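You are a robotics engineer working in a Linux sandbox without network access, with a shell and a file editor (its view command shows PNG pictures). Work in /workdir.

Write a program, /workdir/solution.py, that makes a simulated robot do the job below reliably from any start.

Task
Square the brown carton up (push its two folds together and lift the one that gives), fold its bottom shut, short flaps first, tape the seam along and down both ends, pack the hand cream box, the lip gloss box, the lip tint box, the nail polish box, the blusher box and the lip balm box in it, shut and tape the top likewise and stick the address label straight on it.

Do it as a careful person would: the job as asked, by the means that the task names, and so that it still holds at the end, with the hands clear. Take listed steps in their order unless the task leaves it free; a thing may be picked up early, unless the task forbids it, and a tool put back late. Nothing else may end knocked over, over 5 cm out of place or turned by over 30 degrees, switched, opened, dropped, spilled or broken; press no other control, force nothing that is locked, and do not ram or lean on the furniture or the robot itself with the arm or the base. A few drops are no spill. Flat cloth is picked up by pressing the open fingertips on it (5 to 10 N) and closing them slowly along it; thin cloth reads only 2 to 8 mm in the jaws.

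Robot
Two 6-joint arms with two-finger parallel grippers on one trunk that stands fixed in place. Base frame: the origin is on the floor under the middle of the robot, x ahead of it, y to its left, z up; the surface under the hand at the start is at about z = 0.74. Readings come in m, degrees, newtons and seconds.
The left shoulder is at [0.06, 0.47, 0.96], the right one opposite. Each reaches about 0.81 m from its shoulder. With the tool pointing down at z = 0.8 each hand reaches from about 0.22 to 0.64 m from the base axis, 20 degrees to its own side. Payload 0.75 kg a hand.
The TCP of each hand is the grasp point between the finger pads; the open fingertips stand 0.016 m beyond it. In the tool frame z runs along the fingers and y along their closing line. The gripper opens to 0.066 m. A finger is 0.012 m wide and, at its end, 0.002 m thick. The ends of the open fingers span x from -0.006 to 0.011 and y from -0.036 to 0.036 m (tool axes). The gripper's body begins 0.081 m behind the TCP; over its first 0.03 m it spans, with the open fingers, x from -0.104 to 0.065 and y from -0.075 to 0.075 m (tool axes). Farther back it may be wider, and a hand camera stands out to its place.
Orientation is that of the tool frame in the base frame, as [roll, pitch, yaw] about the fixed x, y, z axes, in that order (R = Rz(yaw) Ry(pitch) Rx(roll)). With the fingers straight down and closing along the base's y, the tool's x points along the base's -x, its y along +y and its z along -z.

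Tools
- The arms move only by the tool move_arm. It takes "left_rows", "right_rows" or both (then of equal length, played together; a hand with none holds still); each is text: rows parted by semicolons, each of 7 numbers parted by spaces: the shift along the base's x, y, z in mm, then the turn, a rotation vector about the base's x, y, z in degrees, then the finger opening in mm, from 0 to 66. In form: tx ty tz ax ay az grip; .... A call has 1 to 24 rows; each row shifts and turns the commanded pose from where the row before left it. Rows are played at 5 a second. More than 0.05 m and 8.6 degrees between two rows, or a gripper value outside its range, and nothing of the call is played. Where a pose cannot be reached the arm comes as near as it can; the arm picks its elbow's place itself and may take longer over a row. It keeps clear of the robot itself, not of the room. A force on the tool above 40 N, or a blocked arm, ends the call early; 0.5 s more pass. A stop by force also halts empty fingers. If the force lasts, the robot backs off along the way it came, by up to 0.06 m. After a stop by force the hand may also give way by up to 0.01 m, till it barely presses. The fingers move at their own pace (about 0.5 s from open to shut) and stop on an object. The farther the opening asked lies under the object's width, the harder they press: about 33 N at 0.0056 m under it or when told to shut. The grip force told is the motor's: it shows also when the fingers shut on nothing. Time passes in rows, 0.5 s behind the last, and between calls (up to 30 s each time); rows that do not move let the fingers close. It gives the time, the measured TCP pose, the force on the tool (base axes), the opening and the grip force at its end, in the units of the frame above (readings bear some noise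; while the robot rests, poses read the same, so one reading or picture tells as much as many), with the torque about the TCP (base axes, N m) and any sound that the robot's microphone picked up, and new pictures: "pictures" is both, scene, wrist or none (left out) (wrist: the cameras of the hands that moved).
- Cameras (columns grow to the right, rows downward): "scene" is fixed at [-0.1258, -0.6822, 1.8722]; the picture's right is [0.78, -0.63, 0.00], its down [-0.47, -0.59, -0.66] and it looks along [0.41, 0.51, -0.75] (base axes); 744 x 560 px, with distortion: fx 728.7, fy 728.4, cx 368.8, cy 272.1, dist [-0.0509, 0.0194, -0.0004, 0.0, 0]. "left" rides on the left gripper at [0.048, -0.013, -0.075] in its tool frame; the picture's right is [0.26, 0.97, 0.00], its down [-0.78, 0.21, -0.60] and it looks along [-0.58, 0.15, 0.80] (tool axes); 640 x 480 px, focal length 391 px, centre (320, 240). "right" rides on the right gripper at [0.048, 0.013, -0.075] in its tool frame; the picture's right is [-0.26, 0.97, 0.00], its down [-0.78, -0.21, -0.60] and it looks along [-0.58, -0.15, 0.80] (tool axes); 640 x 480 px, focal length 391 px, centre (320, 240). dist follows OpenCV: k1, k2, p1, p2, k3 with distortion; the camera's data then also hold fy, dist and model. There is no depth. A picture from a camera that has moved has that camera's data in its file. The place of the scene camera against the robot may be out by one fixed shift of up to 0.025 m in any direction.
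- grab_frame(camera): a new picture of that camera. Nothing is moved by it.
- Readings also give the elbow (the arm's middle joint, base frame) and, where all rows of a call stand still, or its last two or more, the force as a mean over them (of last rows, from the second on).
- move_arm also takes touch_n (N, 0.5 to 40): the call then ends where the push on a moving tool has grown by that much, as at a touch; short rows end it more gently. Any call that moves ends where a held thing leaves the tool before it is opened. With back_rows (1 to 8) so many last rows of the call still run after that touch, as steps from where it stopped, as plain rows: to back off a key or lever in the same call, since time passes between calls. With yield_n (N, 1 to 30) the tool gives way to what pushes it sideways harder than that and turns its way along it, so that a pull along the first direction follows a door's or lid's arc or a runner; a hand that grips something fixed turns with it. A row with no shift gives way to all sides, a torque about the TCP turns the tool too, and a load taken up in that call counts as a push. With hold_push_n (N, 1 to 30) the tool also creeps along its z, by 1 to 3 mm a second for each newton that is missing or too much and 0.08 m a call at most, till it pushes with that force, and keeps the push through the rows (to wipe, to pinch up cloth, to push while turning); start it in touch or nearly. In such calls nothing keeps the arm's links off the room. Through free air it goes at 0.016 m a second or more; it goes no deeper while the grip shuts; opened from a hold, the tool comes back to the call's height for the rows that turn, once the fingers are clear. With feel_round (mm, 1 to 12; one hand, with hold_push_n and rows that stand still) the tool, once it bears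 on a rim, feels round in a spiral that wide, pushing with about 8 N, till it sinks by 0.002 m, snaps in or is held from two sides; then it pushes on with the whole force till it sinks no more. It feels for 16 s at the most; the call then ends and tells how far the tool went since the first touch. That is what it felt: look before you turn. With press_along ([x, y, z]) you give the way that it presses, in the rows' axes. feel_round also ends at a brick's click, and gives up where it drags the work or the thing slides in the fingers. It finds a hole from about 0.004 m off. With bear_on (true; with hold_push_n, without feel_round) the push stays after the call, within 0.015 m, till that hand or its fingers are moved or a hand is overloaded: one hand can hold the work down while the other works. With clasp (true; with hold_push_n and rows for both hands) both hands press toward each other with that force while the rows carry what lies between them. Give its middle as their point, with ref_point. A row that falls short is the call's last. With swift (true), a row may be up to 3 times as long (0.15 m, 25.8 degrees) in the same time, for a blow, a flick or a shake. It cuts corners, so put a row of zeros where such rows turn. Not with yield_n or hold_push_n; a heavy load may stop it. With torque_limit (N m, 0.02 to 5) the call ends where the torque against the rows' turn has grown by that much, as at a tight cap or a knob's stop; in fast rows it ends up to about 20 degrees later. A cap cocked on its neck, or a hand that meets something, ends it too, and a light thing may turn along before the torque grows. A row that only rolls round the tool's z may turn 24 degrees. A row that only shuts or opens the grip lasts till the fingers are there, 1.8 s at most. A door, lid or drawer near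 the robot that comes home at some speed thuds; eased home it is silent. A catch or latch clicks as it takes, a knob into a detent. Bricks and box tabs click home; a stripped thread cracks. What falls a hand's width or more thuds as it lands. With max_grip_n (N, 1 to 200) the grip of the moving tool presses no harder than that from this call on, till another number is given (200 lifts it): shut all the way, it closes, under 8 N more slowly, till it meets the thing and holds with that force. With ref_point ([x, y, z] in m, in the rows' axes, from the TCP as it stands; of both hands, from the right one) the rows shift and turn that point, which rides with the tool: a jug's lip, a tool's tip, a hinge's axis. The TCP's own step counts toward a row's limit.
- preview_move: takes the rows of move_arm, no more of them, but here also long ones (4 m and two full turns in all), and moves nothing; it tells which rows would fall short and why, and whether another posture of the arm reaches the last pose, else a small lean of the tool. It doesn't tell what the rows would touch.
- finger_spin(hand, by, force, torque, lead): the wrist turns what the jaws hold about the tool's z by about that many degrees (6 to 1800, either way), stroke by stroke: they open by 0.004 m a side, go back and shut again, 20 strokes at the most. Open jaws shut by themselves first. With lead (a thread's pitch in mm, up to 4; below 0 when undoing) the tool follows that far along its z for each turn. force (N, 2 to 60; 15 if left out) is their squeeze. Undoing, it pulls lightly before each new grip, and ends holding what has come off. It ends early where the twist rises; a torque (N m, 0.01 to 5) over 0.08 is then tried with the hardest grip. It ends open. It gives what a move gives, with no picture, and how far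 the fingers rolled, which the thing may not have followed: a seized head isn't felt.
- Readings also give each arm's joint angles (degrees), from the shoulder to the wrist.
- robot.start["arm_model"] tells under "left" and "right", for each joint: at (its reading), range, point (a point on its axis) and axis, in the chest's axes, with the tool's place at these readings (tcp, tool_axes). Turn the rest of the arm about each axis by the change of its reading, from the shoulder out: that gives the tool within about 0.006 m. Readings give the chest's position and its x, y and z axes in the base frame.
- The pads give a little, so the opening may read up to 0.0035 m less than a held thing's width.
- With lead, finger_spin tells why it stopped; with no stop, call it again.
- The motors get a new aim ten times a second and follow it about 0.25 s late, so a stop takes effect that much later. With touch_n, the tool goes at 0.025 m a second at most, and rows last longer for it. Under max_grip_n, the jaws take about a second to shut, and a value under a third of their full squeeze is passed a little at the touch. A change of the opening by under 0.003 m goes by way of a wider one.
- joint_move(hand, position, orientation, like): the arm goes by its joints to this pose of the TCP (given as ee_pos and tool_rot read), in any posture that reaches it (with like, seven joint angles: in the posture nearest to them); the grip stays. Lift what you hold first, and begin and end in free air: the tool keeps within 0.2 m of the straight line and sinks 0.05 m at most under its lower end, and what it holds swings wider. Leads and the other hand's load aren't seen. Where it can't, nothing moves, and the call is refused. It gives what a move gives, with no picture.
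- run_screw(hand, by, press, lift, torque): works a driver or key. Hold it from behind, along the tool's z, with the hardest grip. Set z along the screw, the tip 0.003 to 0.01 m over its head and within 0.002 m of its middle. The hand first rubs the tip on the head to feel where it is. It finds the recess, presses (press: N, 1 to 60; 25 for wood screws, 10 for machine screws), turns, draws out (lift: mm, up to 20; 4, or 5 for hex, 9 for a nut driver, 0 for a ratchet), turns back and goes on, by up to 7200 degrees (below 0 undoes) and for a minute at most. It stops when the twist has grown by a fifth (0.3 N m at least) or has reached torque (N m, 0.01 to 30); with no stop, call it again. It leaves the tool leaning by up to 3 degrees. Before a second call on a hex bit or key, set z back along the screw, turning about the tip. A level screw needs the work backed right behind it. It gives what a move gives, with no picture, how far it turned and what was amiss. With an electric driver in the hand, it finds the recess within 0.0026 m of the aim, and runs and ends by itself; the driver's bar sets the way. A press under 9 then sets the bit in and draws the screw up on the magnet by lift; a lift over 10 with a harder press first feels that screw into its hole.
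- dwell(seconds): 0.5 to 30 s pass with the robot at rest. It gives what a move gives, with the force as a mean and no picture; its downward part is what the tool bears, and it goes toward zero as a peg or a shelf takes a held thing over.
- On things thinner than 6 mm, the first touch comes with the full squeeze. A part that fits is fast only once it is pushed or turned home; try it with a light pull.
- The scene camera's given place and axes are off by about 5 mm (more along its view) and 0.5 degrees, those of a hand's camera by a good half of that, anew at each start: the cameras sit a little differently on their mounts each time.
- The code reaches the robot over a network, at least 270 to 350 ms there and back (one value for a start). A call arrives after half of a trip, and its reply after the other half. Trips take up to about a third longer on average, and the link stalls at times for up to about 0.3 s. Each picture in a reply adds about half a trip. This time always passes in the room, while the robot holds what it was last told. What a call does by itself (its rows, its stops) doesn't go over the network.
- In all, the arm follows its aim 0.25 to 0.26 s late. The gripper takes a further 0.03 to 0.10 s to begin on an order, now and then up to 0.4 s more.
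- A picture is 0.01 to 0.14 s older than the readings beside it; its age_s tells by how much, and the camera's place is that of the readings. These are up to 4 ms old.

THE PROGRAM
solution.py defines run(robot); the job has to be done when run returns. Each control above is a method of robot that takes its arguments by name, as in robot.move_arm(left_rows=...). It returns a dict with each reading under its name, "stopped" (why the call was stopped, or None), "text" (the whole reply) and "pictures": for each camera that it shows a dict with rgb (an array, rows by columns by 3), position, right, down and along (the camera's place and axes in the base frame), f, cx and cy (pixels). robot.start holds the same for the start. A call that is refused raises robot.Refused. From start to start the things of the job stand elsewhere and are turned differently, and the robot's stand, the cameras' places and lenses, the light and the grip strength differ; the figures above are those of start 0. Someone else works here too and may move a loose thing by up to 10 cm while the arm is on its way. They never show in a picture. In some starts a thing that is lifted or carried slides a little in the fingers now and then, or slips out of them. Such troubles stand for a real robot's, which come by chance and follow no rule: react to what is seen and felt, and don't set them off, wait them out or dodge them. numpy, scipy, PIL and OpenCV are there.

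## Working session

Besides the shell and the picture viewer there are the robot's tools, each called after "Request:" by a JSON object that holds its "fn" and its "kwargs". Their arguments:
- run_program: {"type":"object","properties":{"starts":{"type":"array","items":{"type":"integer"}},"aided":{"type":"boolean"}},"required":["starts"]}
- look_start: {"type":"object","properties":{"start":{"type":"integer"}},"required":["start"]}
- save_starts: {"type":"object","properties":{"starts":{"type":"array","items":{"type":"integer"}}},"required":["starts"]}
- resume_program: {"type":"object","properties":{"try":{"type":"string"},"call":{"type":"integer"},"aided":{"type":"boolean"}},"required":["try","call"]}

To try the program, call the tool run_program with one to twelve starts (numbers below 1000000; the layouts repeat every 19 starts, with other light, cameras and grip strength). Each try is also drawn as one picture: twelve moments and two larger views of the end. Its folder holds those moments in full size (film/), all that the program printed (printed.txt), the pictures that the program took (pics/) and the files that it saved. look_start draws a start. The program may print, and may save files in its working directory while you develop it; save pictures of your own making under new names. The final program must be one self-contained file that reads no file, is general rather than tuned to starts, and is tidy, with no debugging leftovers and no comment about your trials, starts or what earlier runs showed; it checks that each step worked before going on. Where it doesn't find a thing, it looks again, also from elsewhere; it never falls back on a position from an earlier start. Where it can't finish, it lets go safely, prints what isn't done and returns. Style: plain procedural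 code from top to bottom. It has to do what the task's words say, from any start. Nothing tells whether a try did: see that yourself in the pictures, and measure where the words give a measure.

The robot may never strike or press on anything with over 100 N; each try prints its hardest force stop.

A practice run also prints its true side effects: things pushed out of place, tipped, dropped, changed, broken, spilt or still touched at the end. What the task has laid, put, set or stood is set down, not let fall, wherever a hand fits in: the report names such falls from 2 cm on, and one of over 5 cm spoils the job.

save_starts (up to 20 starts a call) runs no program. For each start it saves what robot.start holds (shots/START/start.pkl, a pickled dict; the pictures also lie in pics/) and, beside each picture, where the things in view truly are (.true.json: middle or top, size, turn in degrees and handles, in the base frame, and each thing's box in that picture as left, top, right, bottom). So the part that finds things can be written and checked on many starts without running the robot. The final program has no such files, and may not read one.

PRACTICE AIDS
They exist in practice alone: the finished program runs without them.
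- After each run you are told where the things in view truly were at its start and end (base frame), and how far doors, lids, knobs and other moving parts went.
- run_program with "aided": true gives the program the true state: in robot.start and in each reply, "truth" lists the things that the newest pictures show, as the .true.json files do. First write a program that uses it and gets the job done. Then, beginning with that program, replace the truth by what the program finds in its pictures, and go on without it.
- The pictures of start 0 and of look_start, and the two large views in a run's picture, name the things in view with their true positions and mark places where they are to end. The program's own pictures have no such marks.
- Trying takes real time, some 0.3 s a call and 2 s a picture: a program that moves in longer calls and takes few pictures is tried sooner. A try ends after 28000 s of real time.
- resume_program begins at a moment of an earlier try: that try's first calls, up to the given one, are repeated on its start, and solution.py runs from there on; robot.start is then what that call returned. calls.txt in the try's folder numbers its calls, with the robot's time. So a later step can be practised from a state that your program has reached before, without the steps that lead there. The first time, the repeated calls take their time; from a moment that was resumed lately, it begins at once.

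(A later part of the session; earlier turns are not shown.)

```bash
cd /workdir/dev; ls; wc -l [a-m]_*.py y_dev.py
```

```text
a_base.py
all_things.json
b_vision.py
c_plan.py
cal1.pkl
cal1.py
cal2.py
crop.py
e1.py
e2.py
e3.py
e_survey.py
f_see.py
fit1.py
fit1b.py
fit1c.py
fit2.py
g_handle.py
h_square.py
i_tape.py
j_pack.py
kin0.py
last.sh
lib0.py
lib1.py
mk.sh
mock.py
mont.py
o.sh
off.py
old_a_base.txt
old_h_square.txt
ov1.py
ov2.py
ov3.py
t1.py
t2.py
things11.json
tips.py
tq.py
vis.py
x1.py
x10.py
x11.py
x12.py
x13.py
x14.py
x15.py
x16.py
x17.py
x18.py
x19.py
x2.py
x20.py
x21.py
x22.py
x23.py
x24.py
x25.py
x26.py
x27.py
x28.py
x29.py
x3.py
x30.py
x31.py
x4.py
x5.py
x6.py
x7.py
x8.py
x9.py
y_dev.py
z1.py
z_g1.py
z_g2.py
z_k.py
z_sag.py
z_t1.py
z_t2.py
  323 a_base.py
  319 b_vision.py
  201 c_plan.py
   63 e_survey.py
   20 f_see.py
  231 g_handle.py
  167 h_square.py
  103 i_tape.py
   52 j_pack.py
  171 y_dev.py
 1650 total
```

```bash
cd /workdir/dev; cat a_base.py h_square.py
```

```text
import cv2
import numpy as np
from scipy.ndimage import map_coordinates
from scipy.spatial.transform import Rotation

TABLE = 0.74
HANDS = ("left", "right")
SIDE = {"left": 1.0, "right": -1.0}
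EX, EY, EZ = np.eye(3)
rad, deg, norm = np.radians, np.degrees, np.linalg.norm

# What the program knows at the moment: last reply, commands, calibration, things.
S = {}


class Unfinished(Exception):
    """A step did not work out and cannot be made good."""


# ---------------------------------------------------------------- geometry

def vec(*v):
    return np.array(v, float)


def unit(v):
    return np.asarray(v, float) / norm(v)


def wrap(a):
    return (a + np.pi) % (2 * np.pi) - np.pi


def turn(v):
    return Rotation.from_rotvec(v).as_matrix()


def turn_of(R):
    return Rotation.from_matrix(R).as_rotvec()


def rot_y(a):
    c, s = np.cos(a), np.sin(a)
    return np.array([[c, 0, s], [0, 1, 0], [-s, 0, c]])


def rot_z(a):
    c, s = np.cos(a), np.sin(a)
    return np.array([[c, -s, 0], [s, c, 0], [0, 0, 1]])


def heading(a):
    return vec(np.cos(a), np.sin(a), 0)


def bearing(v):
    return np.arctan2(v[1], v[0])


def tool(z, x=None, y=None):
    """Tool axes with the fingers along z and either x or y as near as may be to the one given."""
    z = unit(z)
    x = unit(np.cross(y, z)) if x is None else unit(x - z * np.dot(x, z))
    return np.column_stack([x, np.cross(z, x), z])


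# ---------------------------------------------------------------- arm model

SHOULDER = {h: vec(0.06, 0.47 * SIDE[h], 0.96) for h in HANDS}
JOINT_SIGN = {"left": vec(-1, 1, 1, -1, 1, -1), "right": np.ones(6)}
LIMITS = rad([[-120, 120], [-80, 64], [30, 165], [-164, 164], [10, 116], [-164, 164]])
UPPER_ARM, FOREARM, HAND = vec(0.0595, 0, 0.3), 0.3, 0.1997
SAG = rad([0, 1.0, 1.15, 4.2, 3.2, 0])
FRICTION = rad([0.12, 0.53, 0.35, 0.17, 0.2, 0.18])
STIFFNESS = vec(65, 400, 340, 70, 130, 10)
TIP = 0.016


def chain(hand, q):
    """TCP, tool axes, and a point on and the direction of each joint's axis."""
    base = rot_z(q[0])
    upper = base @ rot_y(q[1])
    fore = upper @ rot_y(q[2])
    rolled = fore @ rot_z(q[3])
    R = rolled @ rot_y(q[4]) @ rot_z(q[5])
    elbow = SHOULDER[hand] + upper @ UPPER_ARM
    wrist = elbow + FOREARM * fore[:, 2]
    points = np.array([SHOULDER[hand], SHOULDER[hand], elbow, wrist, wrist, wrist])
    axes = np.array([EZ, base[:, 1], base[:, 1], fore[:, 2], rolled[:, 1], R[:, 2]])
    return wrist + HAND * R[:, 2], R, points, axes


def fk(hand, q):
    return chain(hand, q)[:2]


def solve(hand, p, R, branch=1):
    """Joint angles that put the tool at p, R, whatever their limits, or None beyond the reach."""
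    w = p - HAND * R[:, 2] - SHOULDER[hand]
    upper = norm(UPPER_ARM)
    c = (w @ w - upper ** 2 - FOREARM ** 2) / (2 * upper * FOREARM)
    if abs(c) > 1:
        return None
    bend, crook = np.arccos(c), np.arctan2(UPPER_ARM[0], UPPER_ARM[2])
    lift = np.arctan2(norm(w[:2]), w[2]) - crook
    lift -= np.arctan2(FOREARM * np.sin(bend), upper + FOREARM * c)
    M = (rot_z(bearing(w)) @ rot_y(lift + bend + crook)).T @ R
    return vec(bearing(w), lift, bend + crook, np.arctan2(branch * M[1, 2], branch * M[0, 2]),
               branch * np.arccos(np.clip(M[2, 2], -1, 1)), np.arctan2(branch * M[2, 1], -branch * M[2, 0]))


def room_in_joints(q):
    """How far the joints are from their limits, the stretched elbow and the straight wrist."""
    return -1.0 if q is None else min((q - LIMITS[:, 0]).min(), (LIMITS[:, 1] - q).min())


def ik(hand, p, R, slack=0.0):
    q = solve(hand, p, R)
    return q if room_in_joints(q) > -slack else None


def sag(hand, q):
    """How far each joint hangs beyond its command under the arm's own weight."""
    p, R, points, axes = chain(hand, q)
    masses = ((points[2], 1.0, 2), (points[3], 1.0, 3), (p - 0.1 * R[:, 2], 0.8, 6))
    load = np.zeros(6)
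    for at, mass, joints in masses:
        load[:joints] -= mass * np.cross(axes, at - points)[:joints, 2]
    return SAG * load


def give(hand, q, force):
    """How far each joint gives way when the fingertips push with a force."""
    p, R, points, axes = chain(hand, q)
    return np.cross(axes, p + TIP * R[:, 2] - points) @ force / STIFFNESS


def read_pose(hand, reply):
    R = Rotation.from_euler("xyz", reply[hand + "_tool_rot"], degrees=True).as_matrix()
    return np.array(reply[hand + "_ee_pos"], float), R


def read_joints(hand, reply):
    q = rad(np.delete(reply[hand + "_joint angles"], 2)) * JOINT_SIGN[hand]
    finer = solve(hand, *read_pose(hand, reply), 1 if q[4] > 0 else -1)
    return finer if finer is not None and np.abs(finer - q).max() < 0.01 else q


def joints(hand):
    return read_joints(hand, S["reply"]) + S["offset"][hand]


def where(hand):
    """The tool's true pose, by the last reading and the calibration."""
    return fk(hand, joints(hand))


def aim(hand):
    """The pose the tool was last sent to."""
    return fk(hand, S["q"][hand])


def width(hand):
    return S["reply"][hand + "_width"]


# ---------------------------------------------------------------- motion

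def call(name, **arguments):
    """Call a control. Readings that its reply lacks are kept from the one before."""
    S["reply"] = {**S["reply"], "pictures": {}, **getattr(S["robot"], name)(**arguments)}
    return S["reply"]


def command_pose(hand, q):
    """The command that brings the joints to q in spite of offset, sag and friction."""
    drag = np.clip(S["drag"][hand] + (q - S["q"][hand]) / rad(0.25), -1, 1)
    S["drag"][hand], S["q"][hand] = drag, q
    extra = FRICTION * drag + give(hand, q, S["push"][hand]) - sag(hand, q)
    return fk(hand, q - S["offset"][hand] + extra)


def row_text(hand, q, grip):
    (p0, R0), (p1, R1) = S["command"][hand], command_pose(hand, q)
    shift, swing = p1 - p0, turn_of(R1 @ R0.T)
    shift *= min(1, 0.0495 / max(norm(shift), 1e-9))
    swing *= min(1, rad(8.5) / max(norm(swing), 1e-9))
    S["command"][hand], S["grip"][hand] = (p0 + shift, turn(swing) @ R0), grip
    return " ".join("%.3f" % v for v in (*shift * 1000, *deg(swing), grip * 1000))


def take_stop(hands):
    """After a stop the robot's command is near the measured pose."""
    for h in hands:
        S["command"][h], S["q"][h], S["drag"][h] = read_pose(h, S["reply"]), joints(h), np.zeros(6)
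    S["unsure"] = set(HANDS)


def trim(hand):
    """In free air, what the tool is off its aim tells where the robot's command truly stands."""
    share = 1.0 if hand in S["unsure"] else 0.5
    S["unsure"].discard(hand)
    (p0, R0), (p1, R1), (p, R) = aim(hand), where(hand), S["command"][hand]
    S["command"][hand] = p + share * (p1 - p0), turn(share * turn_of(R1 @ R0.T)) @ R


def play(tracks, pictures=None, **options):
    """Play a list of (joints, opening) for each hand. False if the robot stopped on the way."""
    count = max(len(t) for t in tracks.values())
    for start in range(0, count, 24):
        span = range(start, min(start + 24, count))
        rows = {h + "_rows": ";".join(row_text(h, *t[min(k, len(t) - 1)]) for k in span)
                for h, t in tracks.items()}
        if pictures and span[-1] == count - 1:
            rows["pictures"] = pictures
        reply = call("move_arm", **rows, **options)
        if reply["stopped"] or "out of reach" in reply["text"]:
            take_stop(tracks)
            return False
    return True


def between(a, b, t):
    return a[0] + (b[0] - a[0]) * t, turn(turn_of(b[1] @ a[1].T) * t) @ a[1]


def rows_needed(a, b, speed):
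    angle = deg(norm(turn_of(b[1] @ a[1].T)))
    return int(np.ceil(max(norm(b[0] - a[0]) / (speed * 0.2), angle / min(7.0, speed * 60), 1)))


def track_through(hand, poses, slack=0.0):
    """Joint angles along the poses, or None if they do not follow each other within the limits."""
    track = []
    for p, R in poses:
        q = ik(hand, p, R, slack)
        if q is None or (track and np.abs(q - track[-1]).max() > 1.0):
            return None
        track.append(q)
    return track


def move(paths, speed=0.1, grip=None, rest=0, **options):
    """Move the hands in step, in straight lines through their lists of poses."""
    last = {h: aim(h) for h in paths}
    poses = {h: [] for h in paths}
    for k in range(max(len(p) for p in paths.values())):
        goal = {h: p[min(k, len(p) - 1)] for h, p in paths.items()}
        count = max(rows_needed(last[h], goal[h], speed) for h in paths)
        for h in paths:
            poses[h] += [between(last[h], goal[h], (i + 1) / count) for i in range(count)]
        last = goal
    tracks = {}
    for h in paths:
        track = track_through(h, [aim(h)] + poses[h] + poses[h][-1:] * rest, rad(5))
        if track is None:
            raise Unfinished("the %s hand cannot reach %s" % (h, np.round(last[h][0], 2)))
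        opening = (grip or {}).get(h, S["grip"][h])
        tracks[h] = [(q, opening) for q in track[1:]]
    return play(tracks, **options)


def go(hand, p, R=None, speed=0.1, grip=None, **options):
    goal = (np.asarray(p, float), aim(hand)[1] if R is None else R)
    return move({hand: [goal]}, speed, None if grip is None else {hand: grip}, **options)


def set_grip(hand, opening, rest=2, **options):
    return play({hand: [(S["q"][hand], opening)] * (1 + rest)}, **options)


def joint_line(hand, q0, q1, step=0.04):
    count = max(1, int(np.abs(q1 - q0).max() / rad(14)))
    for _ in range(60):
        track = [q0 + (q1 - q0) * k / count for k in range(count + 1)]
        poses = [fk(hand, q) for q in track]
        if all(norm(b[0] - a[0]) < step and norm(turn_of(b[1] @ a[1].T)) < rad(7.3)
               for a, b in zip(poses, poses[1:])):
            break
        count += 1 + count // 10
    return track[1:]


def joint_track(hand, stations):
    track = [S["q"][hand]]
    for q in stations:
        track += joint_line(hand, track[-1], q)
    return track[1:]


def swing(goals, grip=None, rest=0, **options):
    """Move the hands by their joints, in straight lines through their lists of postures."""
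    tracks = {h: joint_track(h, stations) + stations[-1:] * rest for h, stations in goals.items()}
    return play({h: [(q, (grip or {}).get(h, S["grip"][h])) for q in t] for h, t in tracks.items()}, **options)


def jump(hand, q):
    """Let the robot find its own way to a posture; this also makes its command known."""
    before = {key: S[key][hand] for key in ("q", "drag")}
    p, R = command_pose(hand, q)
    try:
        call("joint_move", hand=hand, position=p.tolist(),
             orientation=Rotation.from_matrix(R).as_euler("xyz", degrees=True).tolist(),
             like=np.insert(deg(q * JOINT_SIGN[hand]), 2, 0).tolist())
    except S["robot"].Refused:
        S["q"][hand], S["drag"][hand] = before["q"], before["drag"]
        return False
    S["command"][hand] = p, R
    S["unsure"].discard(hand)
    if S["reply"]["stopped"]:
        take_stop([hand])
    return not S["reply"]["stopped"]


def begin(robot):
    S.clear()
    S.update(robot=robot, reply=robot.start, command={}, q={}, drag={},
             grip={h: 0.066 for h in HANDS}, offset={h: np.zeros(6) for h in HANDS},
             push={h: np.zeros(3) for h in HANDS},
             things={}, held={h: np.zeros((0, 4)) for h in HANDS},
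             mount={c: np.zeros(6) for c in HANDS + ("scene",)})
    take_stop(HANDS)



# ---------------------------------------------------------------- squaring the carton

def room_for(points, radius=0.0):
    """How far points on the table are from the trays, the card and the robot's stand."""
    balls = np.column_stack([points[:, :2], np.full(len(points), TABLE + 0.006), np.full(len(points), radius)])
    flat = [(c * (1, 1, 0) + (TABLE + 0.006) * EZ, a, h + EZ) for c, a, h in S["things"].values()]
    return min(gap_to_boxes(balls, joined(flat)), points[:, 0].min() - 0.2)


def rim(middle, yaw, half):
    """Points round a rectangle on the table."""
    grid = [(a, b) for a in np.linspace(-1, 1, 7) for b in np.linspace(-1, 1, 7) if max(abs(a), abs(b)) == 1]
    return middle[:2] + (np.array(grid) * half) @ rot_z(yaw)[:2, :2].T


def flat_middle(place):
    return vec(*place[:2], TABLE) + 0.07 * heading(place[2])


def flat_room(middle, yaw, folds=True):
    """The room that the flat carton, and the fingers at its folds, have."""
    room = min(room_for(rim(middle, yaw, (0.17, 0.12))), 0.015)
    if folds:
        fingers = np.vstack([rim(middle + s * heading(yaw), yaw, (0.001, 0.022)) for s in (-0.197, 0.197)])
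        roll = norm((middle + 0.17 * heading(yaw) - S["gun"][0] - S["gun"][1] @ ROLL)[:2]) - 0.105
        room = min(room, room_for(fingers), roll)
    return room


def drag_flat(middle, yaw):
    """Press on the flat carton with both hands and slide it to a place."""
    start, angle = flat_middle(S["flat"]), wrap(yaw - S["flat"][2])
    count = 1 + int(abs(angle) / rad(16))
    candidates = []
    for first in rad(90) - angle / 2 + rad([0, -15, 15, -30, 30]):
        reach = 0.135 if abs(np.cos(first - S["flat"][2])) > 0.7 else 0.095
        candidates.append({})
        for h in HANDS:
            R = tool(-EZ - 0.3 * SIDE[h] * EY, x=-SIDE[h] * EY)
            way = [tip_pose(start + t * (middle - start) + SIDE[h] * reach * heading(first + t * angle) + 0.007 * EZ, R)
                   for t in np.linspace(0, 1, count + 1)]
            candidates[-1][h] = [shifted(way[0], 0.04 * EZ)] + way + [shifted(way[-1], 0.06 * EZ)]
    paths = best_of(candidates, opening=0.0, leave_out=("carton",))
    enter(paths, {h: 0.0 for h in HANDS})
    for k in range(1, count + 2):
        S["push"] = {h: -4.5 * EZ + (k > 1) * 2.5 * unit(paths[h][k][0] - paths[h][k - 1][0]) for h in HANDS}
        move({h: [paths[h][k]] for h in HANDS}, 0.06, rest=1 if k in (1, count + 1) else 0); st()
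    relax()
    move({h: paths[h][-1:] for h in HANDS}, 0.08)
    S["flat"] = vec(*(middle - 0.07 * heading(yaw))[:2], yaw)


def lay_flat_out():
    """Slide the flat carton to where it has room, with the fold that gives on the right."""
    spots = [vec(x, y, TABLE) for x in (0.39, 0.41, 0.43, 0.45) for y in np.arange(-0.15, 0.12, 0.004)]

    def worth(middle, yaw):
        return flat_room(middle, yaw) - 0.03 * norm(middle[:2] - (0.43, 0)) - 0.02 * abs(wrap(yaw + np.pi / 2))

    goal = max(((p, rad(yaw)) for p in spots for yaw in (-100, -95, -90, -85, -80)), key=lambda place: worth(*place))
    for _ in range(6):
        now = flat_middle(S["flat"]), S["flat"][2]
        say('flat',now[0],'%.0f room %.3f'%(deg(now[1]),flat_room(*now)),'goal',goal[0],'%.0f room %.3f'%(deg(goal[1]),flat_room(*goal)))
        if worth(*now) > worth(*goal) - 0.007 and norm(now[0] - goal[0]) < 0.03 and abs(wrap(now[1] - goal[1])) < rad(12):
            return
        angle = wrap(goal[1] - now[1])
        if abs(angle) > rad(55):
            yaw = now[1] + angle / 2
            drag_flat(max(spots, key=lambda p: flat_room(p, yaw, False) - 0.03 * norm(p - goal[0])), yaw)
        else:
            drag_flat(*goal)
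        see_flat()


def at_folds(angle, gap=0.0, lift=0.0):
    """Both hands' poses at the folds, when the short walls stand at an angle.

    The right fold bears on the fingers' flank, well above their tips. The left fold slides
    as much as is needed to keep the right one within reach."""
    X, origin = heading(S["flat"][2]), vec(*S["flat"][:2], TABLE)
    share = np.clip((flat_middle(S["flat"])[1] + 0.035) / 0.16, 0, 1)
    c, s = np.cos(rad(angle)), np.sin(rad(angle))
    origin = origin + X * share * SHORT * max(0, 0.9 - c)
    tips = {"left": (-LONG / 2 - gap, 0.003, 20 + angle / 7),
            "right": (LONG / 2 + SHORT * c + 0.002 + gap, max(0.002, SHORT * s - 0.006), 2 + angle / 20)}
    poses = {}
    for h, (along, up, tilt) in tips.items():
        R = tool(X * SIDE[h] * np.sin(rad(tilt)) - EZ * np.cos(rad(tilt)), x=X * SIDE[h])
        poses[h] = [tip_pose(origin + X * along + EZ * (up + lift), R, (0.008, 0, TIP))]
    return poses


def raise_fold():
    """Push the two folds together and lift the right one until the walls stand. False if it got away."""
    X = heading(S["flat"][2])
    steps = ((2.4, 3), (2.4, 8), (7, 11), (12, 11), (18, 10.5), (25, 9.5), (35, 8), (45, 6.5), (58, 5), (72, 4.5), (86, 4), (100, 4))
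    enter(at_folds(2.4, 0.007, 0.05), {h: 0.02 for h in HANDS})
    move(at_folds(2.4, 0.007, 0.018), 0.06, rest=1)
    for h in HANDS:
        trim(h)
    move(at_folds(2.4, 0.007), 0.02, rest=1); st()
    for angle, force in steps:
        S["push"] = {"left": force * X - 5 * EZ, "right": -force * X - angle / 30 * EZ}
        move(at_folds(angle), 0.03, rest=angle < 15); st()
        closer = (where("left")[0] - aim("left")[0] - where("right")[0] + aim("right")[0]) @ X
        if abs(closer) > 0.04 and 'MOCK' not in globals():
            break
    else:
        call("dwell", seconds=3)
        for angle in (86, 72, 58):
            share = (angle - 50) / 50
            S["push"] = {"left": 2 * share * X - 2 * EZ, "right": -2 * share * X - 2 * share * EZ}
            move(at_folds(angle), 0.05); st()
    relax()
    left = where("left")[0] - at_folds(2.4)["left"][0][0]
    move(at_folds(min(angle, 50), 0.012), 0.05); st()
    move(at_folds(min(angle, 50), 0.03, 0.05), 0.08); st()
    up = vec(np.cos(rad(56)), 0, np.sin(rad(56)))
    S["box"] = dict(at=vec(*S["flat"][:2], TABLE + BOARD) + X * (left @ X) + rot_z(S["flat"][2]) @ up * SHORT / 2,
                    R=rot_z(S["flat"][2]), shear=rad(56), flaps=np.zeros(8))
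    return angle == 58 and abs(closer) <= 0.04


def sheared(box, shear):
    return dict(box, shear=shear)


def pinch_path(states, hand, offset, lean, flip):
    """A hand's way down on a long flap of the standing carton, along with it, and off it again."""
    flap = max(upper_flaps(states[0])[1], key=lambda k: hinge(states[0], k)[0][1] * SIDE[hand])
    side = long_axis(states[0]) * SIDE[hand]
    R = tool(-EZ * np.cos(lean) - side * np.sin(lean), x=flip * side)
    way = [tip_pose(on_flap(s, flap, 0, FLAP - 0.024, 0) + side * offset, R) for s in states]
    return [shifted(way[0], 0.05 * EZ + 0.02 * side)] + way + [shifted(way[-1], 0.05 * EZ + 0.02 * side)]


def set_creases():
    """Pinch both long flaps of the standing carton and shear it well past square, so that it stays square."""
    box = S["box"]
    lifted = resting(box, 0.004)
    angles = [*np.linspace(deg(box["shear"]), 138, 6)[1:], 122, 106]
    states = [box] + [sheared(lifted, rad(a)) for a in angles] + [sheared(box, rad(91))]
    paths = best_of(({h: pinch_path(states, h, offset, rad(lean), flip) for h in HANDS}
                     for offset in (0.06, 0.07) for lean in (35, 42, 28) for flip in (1, -1)), leave_out=("carton",), opening=0.0)
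    enter(paths, {h: 0.05 for h in HANDS})
    move({h: paths[h][1:2] for h in HANDS}, 0.05, rest=1); st()
    play({h: [(S["q"][h], 0.0)] * 3 for h in HANDS}); st()
    for k, state in enumerate(states[1:]):
        strain = np.clip((state["shear"] - (box["shear"] if k < 5 else rad(92))) / rad(44), 0, 1)
        pull = unit(paths["right"][k + 2][0] - paths["left"][k + 2][0])
        S["push"] = {h: 4.5 * strain * SIDE[h] * pull for h in HANDS}
        move({h: [paths[h][k + 2]] for h in HANDS}, 0.05); st()
        if k == 4:
            call("dwell", seconds=4); st()
    relax()
    play({h: [(S["q"][h], 0.04)] * 3 for h in HANDS}); st()
    move({h: paths[h][-1:] for h in HANDS}, 0.06); st()
    S["box"] = sheared(box, rad(92))


def bench():
    """The place between the trays where the carton stands to be folded and packed."""
    places = [vec(0.385, y, TABLE) for y in np.arange(-0.04, 0.08, 0.005)]
    return max(places, key=lambda p: min(room_for(rim(p, np.pi / 2, OUTER[[0, 2]])), 0.075)
               + min(room_for(rim(p, np.pi / 2, OUTER[[0, 2]])), 0.02) - 0.7 * abs(p[1] - 0.025))
```

```bash
cd /workdir/dev; cat y_dev.py x30.py x31.py; cat old_h_square.txt | sed -n '/def at_folds/,/def sheared/p'
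```

```text
# ================= dev harness
import pickle, json, os, time, glob, traceback
np.set_printoptions(precision=4, suppress=True, linewidth=220)
LOG=[]; N=[0]
_call=call
def call(name, **a):
    r=_call(name, **a); N[0]+=1
    for t in r.get('truth') or []: S.setdefault('seen',{})[t['name']]=t
    LOG.append(dict(n=N[0],name=name,args=a,r={k:v for k,v in r.items() if k!='pictures'},pics={c:{k:v for k,v in p.items() if k!='rgb'} for c,p in (r.get('pictures') or {}).items()},
        q=dict(S['q']),command=dict(S['command']),drag=dict(S['drag']),offset=dict(S['offset']),mount=dict(S['mount']),S=pickle.dumps({k:v for k,v in S.items() if k not in('robot','reply')})))
    for c,p in (r.get('pictures') or {}).items(): cv2.imwrite('p%03d_%s.png'%(N[0],c),np.ascontiguousarray(p['rgb'][...,::-1]))
    odd=[l for l in r['text'].split('\n') if not l.startswith(('left_','right_','time_s','chest','taken','stops so far','left joints','right joints','pictures')) and l.strip()]
    if odd: say('[%d]'%N[0],' | '.join(odd)[:260])
    return r
OUT=[]
def say(*a):
    with open('out.txt','a') as f: f.write(' '.join(str(v) for v in a)+'\n')
print=say
def ckpt(name):
    st={k:v for k,v in S.items() if k not in('robot','reply')}
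    pickle.dump((N[0],st),open('ck_%s.pkl'%name,'wb')); say('CKPT',name,'call',N[0],'t',S['reply']['time_s'])
def load(robot,path):
    n,st=pickle.load(open(path,'rb')); S.clear(); S.update(st); S['robot']=robot; S['reply']=robot.start; N[0]=n; S.setdefault('push',{h:np.zeros(3) for h in HANDS})
def T(name):
    for t in S['reply'].get('truth') or []:
        if t['name']==name: return t
SEEN={}
def tr(tag=''):
    o=[]
    for t in S['reply'].get('truth') or []:
        n=t['name']
        if n=='brown carton': o.insert(0,'carton %s yaw %s tilt %s'%(t['centre'],t['yaw'],t['tilt']))
        elif 'now' in t: o.append(''.join(w[0] if w not in('back','bottom') else w[:2] for w in n.split()[2:])+'=%.0f'%t['now'])
    say('   T',tag,'#%d'%N[0],' '.join(o[:1]+sorted(o[1:])))
def sh(h,tag=''):
    p,R=where(h); a=aim(h)
    say(tag,'#%d'%N[0],h[0],'t',S['reply']['time_s'],'p',p.round(3),'err',((p-a[0])*1000).round(1),deg(turn_of(R@a[1].T)).round(1),'F',S['reply'][h+'_ft_force'],S['reply'][h+'_torque'],'w',width(h))
def wall():
    for n in('right','left'):
        w=T('brown carton %s wall'%n)
        if w: return w['now']
    w=T('brown carton back wall'); return 180-w['now'] if w else None
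def pics(*cs):
    for c in cs: call('grab_frame',camera=c)
def watchdog():
    import threading
    def watch():
        n,t=N[0],time.process_time()
        while True:
            time.sleep(2)
            if N[0]!=n: n,t=N[0],time.process_time()
            if time.process_time()-t>150 or N[0]>2500: say('WATCHDOG'); pickle.dump(LOG,open('log.pkl','wb')); os._exit(3)
    threading.Thread(target=watch,daemon=True).start()
def run(robot):
    watchdog()
    try:
        if robot.start['time_s']==0: begin(robot)
        else:
            d=glob.glob('/workdir/runs/%s*'%RESUME[0])[0]
            if isinstance(RESUME[1],str): load(robot,d+'/ck_%s.pkl'%RESUME[1])
            else:
                e=[e for e in pickle.load(open(d+'/log.pkl','rb')) if e['n']==RESUME[1]][0]
                S.clear(); S.update(pickle.loads(e['S'])); S['robot']=robot; S['reply']={**e['r'],**robot.start}; N[0]=e['n']
                if e['r']['stopped']: take_stop(HANDS)
        S.setdefault('unsure',set(HANDS)); S.setdefault('things',{}); S.setdefault('held',{h:np.zeros((0,4)) for h in HANDS})
        main()
    except Exception: say(traceback.format_exc())
    finally:
        try: ckpt('end')
        finally: pickle.dump(LOG,open('log.pkl','wb'))
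def tg(*names):
    for n in names:
        t=T(n); say('   ',n,t and {k:v for k,v in t.items() if k not in('name','box','size')})
def extra():
    known=('hand cream','lip ','nail','blusher','address','brown carton','label feeder','white','red tape gun')
    for t in S['reply'].get('truth') or []:
        if not t['name'].startswith(known): say('   X',{k:v for k,v in t.items() if k!='box'})
def gs(tag=''):
    t=T('red tape gun'); h='right'; p,R=where(h); a=aim(h); c=T('brown carton')
    say(tag,'#%d'%N[0],'err',((p-a[0])*1000).round(1),deg(turn_of(R@a[1].T)).round(1),'F',S['reply'][h+'_ft_force'],'w',width(h),'gun',t and (t['centre'],t['yaw'],t['tilt']),'cart',c and (c['centre'],c['yaw'],c['tilt'])); extra()
NAMES=['front','right','back','left']
def truth_box(tag=''):
    off=S.get('off',vec(0.005,0.003,0))
    """carton state from the truth of the newest pictures"""
    old=S.get('tbox') or dict(shear=np.pi/2,flaps=np.zeros(8))
    fl=old['flaps'].copy(); w=wall(); shear=rad(w) if w else old['shear']
    items=[(0,T('brown carton'))]+[(k,T('brown carton %s wall'%NAMES[k])) for k in (1,2,3)]
    for e,end in enumerate(('bottom','top')):
        for k in range(4):
            t=T('brown carton %s %s flap'%(NAMES[k],end)); items.append((4+4*e+k,t))
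            if t: fl[4*e+k]=rad(t['now'])
    b=dict(at=np.zeros(3),R=np.eye(3),shear=shear,flaps=fl); C,A,H=box_boards(b)
    P=[];Q=[]
    for k,t in items:
        if t:
            P.append(C[k]); Q.append(t['centre'])
            if k>=4: P.append(C[k]-A[k,1]*FLAP/2); Q.append(t['pivot'])
    if len(P)<3: say('   #%d'%N[0],tag,'no box'); return old
    P=np.array(P);Q=np.array(Q); R=Rotation.align_vectors(Q-Q.mean(0),P-P.mean(0))[0].as_matrix()
    b['R']=R; b['at']=Q.mean(0)-R@P.mean(0)+off; S['tbox']=b
    say('   #%d'%N[0],tag,'box',ints(b['at']*1000),'X%.0f/%.0f'%(deg(bearing(R[:,0])),deg(np.arcsin(R[2,0]))),'Yz%.0f'%deg(np.arcsin(np.clip(R[2,1],-1,1))),'sh%.0f'%deg(shear),ints(deg(fl)))
    return b
def level(b):
    """snap the pose to rest on the table"""
    R=b['R']; k=np.abs(R[2]).argmax(); v=R[:,k]*np.sign(R[2,k]); a=np.cross(v,EZ)
    return dict(b,R=turn(a)@R)

def truth_things():
    for t in json.load(open('/workdir/dev/things11.json')):
        S['things'][t['name']]=block(vec(*t['centre'])+(0.005,0.003,0),rad(t['yaw']),np.array(t['size'])/2)
def why(paths,leave_out=('carton',),opening=None):
    boxes=surroundings(leave_out)
    for h,path in paths.items():
        for pose in path:
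            q=solve(h,*pose)
            say('  why',h,pose[0].round(3),'z',pose[1][:,2].round(2),None if q is None else (deg(q).round().astype(int),'gap %.3f'%gap_to_boxes(balls_of(h,q,fingers=False),boxes)))
_best_of=best_of
def best_of(candidates,enough=0.02,**o):
    candidates=list(candidates)
    try: return _best_of(candidates,enough,**o)
    except Unfinished:
        for c in candidates[:int(os.environ.get('WHY',2))]: say('cand'); why(c,o.get('leave_out',()))
        raise
_way_to=way_to
def way_to(hand,goal,beside,opening,**o):
    t=time.process_time(); w=_way_to(hand,goal,beside,opening,**o)
    if w is None or time.process_time()-t>1:
        g=lambda q:'%s box %.3f arm %.3f'%(deg(q).round().astype(int),gap_to_boxes(balls_of(hand,q,opening),surroundings()),gap_between(balls_of(hand,q,opening),beside))
        say('  way',hand,'NONE' if w is None else len(w),'%.1fs'%(time.process_time()-t),g(S['q'][hand]),'->',g(goal))
    return w
def truth_hold(apply=False):
    t=T('red tape gun')
    if not t or 'handles' not in t: say('   no gun truth'); return
    p,R=where('right'); off=S.get('off',vec(0.005,0.003,0)); c=vec(*t['centre'])+off; d=vec(*t['centre'])-t['handles'][0]
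    Rg=Rotation.align_vectors([d/0.095,R[:,1]*np.sign(gun_hold(0)[1][1,1])],[vec(0.0935,0.0173,0)/0.095,EY],weights=[1,0.05])[0].as_matrix()
    hold=Rg.T@(p-c),Rg.T@R; z=hold[1][:,2]
    say('   hold gamma %.0f'%deg(np.arctan2(z[0],-z[2])),'tip',((hold[0]+hold[1]@vec(0.003,0,TIP-0.003))*1000).round(),'twist %.0f'%deg(hold[1][0,1]),'roller',(c+Rg@ROLLER).round(3),'tilt',t['tilt'])
    if apply and 'MOCK' not in globals(): hold_gun(hold)
def sync_box():
    b=level(truth_box())
    if 'MOCK' not in globals(): S['box']=b
def gg(tag=''):
    h='right'; p,R=where(h); a=aim(h); top,seam,far=lid(S['box']); t=T('brown carton inside')
    e=(p-a[0])*1000
    say(tag,'#%d'%N[0],'err s/f/z',np.round([e@seam,e@far,e[2]],1),deg(turn_of(R@a[1].T)).round(1),'F',np.round([np.dot(S['reply'][h+'_ft_force'],v) for v in(seam,far,EZ)],1),'w',width(h)); extra()

def ints(v): return '['+' '.join('%.0f'%x for x in v)+']'
def st(): truth_box(tag=' '.join(h[0]+ints((where(h)[0]-aim(h)[0])*1000) for h in HANDS))
def gd(name):
    t=T(name); b=S['tbox']
    if t:
        d=vec(*t['centre'])+S.get('off',vec(0.005,0.003,0))-b['at']; s=long_axis(b)
        say('   ',name,ints(1000*vec(d@s,d@np.cross(s,EZ),t['foot_top_z'][0])),'yaw',t['yaw'],'tilt',t['tilt'],'w',width('left'))

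def start_no(): return S['start']%19
def truth_layout():
    A=json.load(open('/workdir/dev/all_things.json'))
    lab=S['seen']['address label']['centre'] if 'address label' in S.get('seen',{}) else T('address label')['centre']
    k=min(A,key=lambda k:norm(vec(*A[k]['address label']['centre'])-lab)); A=A[k]; S['start']=int(k)
    c=S.get('seen',{}).get('brown carton')
    S['off']=vec(*(S['flat'][:2]-c['centre'][:2]),0) if c and 'MOCK' not in globals() else np.zeros(3)
    say('layout',k,'off',ints(S['off']*1000),'yaw err',c and deg(wrap(S['flat'][2]-rad(c['yaw']))))
    pos=lambda n:vec(*A[n]['centre'])+S['off']
    S['goods']={n:(pos(n),rad(A[n]['yaw']+90)) for n in GOODS}
    for n in GOODS: S['things'][n]=block(pos(n),rad(A[n]['yaw']),GOODS[n][0]/2)
    S['things']['goods tray']=block(np.mean([pos(n) for n in GOODS],0)*(1,1,0)+0.746*EZ,rad(A['hand cream box']['yaw']),(0.115,0.15,0.007))
    R=rot_z(rad(A['address label']['yaw'])); l=pos('address label')*(1,1,0); a=rad(A['address label']['yaw'])
    S['things']['tool tray']=block(l+R@vec(-0.07,0.0445,0.746),a,(0.14,0.18,0.007))
    S['things']['feeder']=block(l+R@vec(0,0.009,0.783),a,(0.06,0.075,0.038))
    S['gun']=l+R@vec(-0.14,0.036,0.774),rot_z(a+np.pi/2); S['things']['gun']=gun_blocks(*S['gun']); S['label']=pos('address label'),a+np.pi/2
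def views():
    both_views(S['box']['at'],0.25); sync_box()
def main():
    survey()
    for h in HANDS:
        swing({h:[ik(h,*view_pose(h,vec(0.36,0.37*SIDE[h],1.09),vec(0.5,0.34*SIDE[h],0.75)))]},rest=1,pictures='wrist')
    truth_layout(); ckpt('cal')
    if 'MOCK' in globals(): globals()['see_flat']=lambda:0
    lay_flat_out(); ckpt('laid')
    ok=raise_fold(); say('raised',ok,S['box']['at'])
    if not ok and 'MOCK' not in globals(): return
    views(); ckpt('raised')
    if deg(S['box']['shear'])<30: return
    stand_up(bench(),rad(90)); views(); ckpt('stood')
    set_creases(); views(); ckpt('square')
    fold_short_flaps(); views(); ckpt('short')
RESUME=('046_start16','laid')
def tipat(h,along,up,tilt):
    X=heading(S['flat'][2]); origin=vec(*S['flat'][:2],TABLE)
    R=tool(X*SIDE[h]*np.sin(rad(tilt))-EZ*np.cos(rad(tilt)),x=X*SIDE[h])
    return tip_pose(origin+X*along+EZ*up,R,(0.008,0,TIP))
def toe(h):
    p,R=where(h); return p+R@vec(0.008,0,TIP)
def main():
    X=heading(S['flat'][2]); l0,r0=-0.1,0.24
    enter({'left':[tipat('left',l0-0.007,0.05,20)],'right':[tipat('right',r0+0.007,0.05,20)]},{h:0.02 for h in HANDS})
    for lt,rt,hh in ((14,2,0.002),(17,2,0.002),(26,2,0.002),(20,20,0.006),(20,20,0.0075),(20,20,0.009),(20,20,0.0105),(16,20,0.006),(16,20,0.0075),(16,20,0.009),(16,20,0.0105),(26,20,0.0075),(26,20,0.009)):
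        t=T('brown carton back wall')
        if t and 'MOCK' not in globals(): S['flat']=vec(*(vec(*t['centre'])+S['off']-0.14*heading(rad(t['yaw']) if 0 else S['flat'][2]))[:2],S['flat'][2])
        def P(lg,lu,rg,ru): return {'left':[tipat('left',l0-lg,lu,lt)],'right':[tipat('right',r0+rg,ru,rt)]}
        move(P(0.007,0.018,0.007,0.018),0.06,rest=1)
        l,r=0.012*np.sin(rad(lt)),0.012*np.sin(rad(rt))
        move(P(0.005,l-0.003,0.005,r-0.003),0.02,rest=1)
        fl={'left':toe('left')[2]-TABLE-l,'right':toe('right')[2]-TABLE-r}
        up=hh+fl['right']; errs=[]
        for g in (0.003,0.001,0.0,0.0):
            move({'right':P(0,0,g,up)['right']},0.02,rest=1)
            e=toe('right')[2]-TABLE-fl['right']-hh; errs.append(e); up-=0.7*e*(g<0.002)
        o=[]
        for f,lift in ((3,0),(8,0),(11,0),(11,0.008),(11,0.016),(11,0.024)):
            S['push']={'left':f*X-3*EZ,'right':-f*X}
            move(P(0,l+fl['left'],0,up+lift),0.02,rest=1)
            w=wall() or 0; t=T('brown carton back wall')
            o.append('%.1f/%.1f(%.1f %.1f)'%(w,(t['centre'][2]-0.7505)*1000 if t else 0,1000*(toe('left')[2]-TABLE-fl['left']),1000*(toe('right')[2]-TABLE-fl['right'])))
            if (where('left')[0]-aim('left')[0]-where('right')[0]+aim('right')[0])@X>0.025: o.append('SLIP'); break
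        say(lt,rt,hh,'fl',ints([1e4*fl[h] for h in HANDS]),'e',ints(np.array(errs)*1e4),*o)
        relax(); move(P(0.003,0.02,0.012,0.035),0.05)
        w=wall() or 0
        if w>2.6:
            move({'right':[tipat('right',r0-0.05,0.04,rt)]},0.1); S['push']['right']=-6*EZ
            move({'right':[tipat('right',r0-0.05,0.014,rt)]},0.04,rest=1); relax()
            move({'right':[tipat('right',r0-0.05,0.04,rt),tipat('right',r0+0.012,0.035,rt)]},0.1); say('   rest',w,'->',wall())
```

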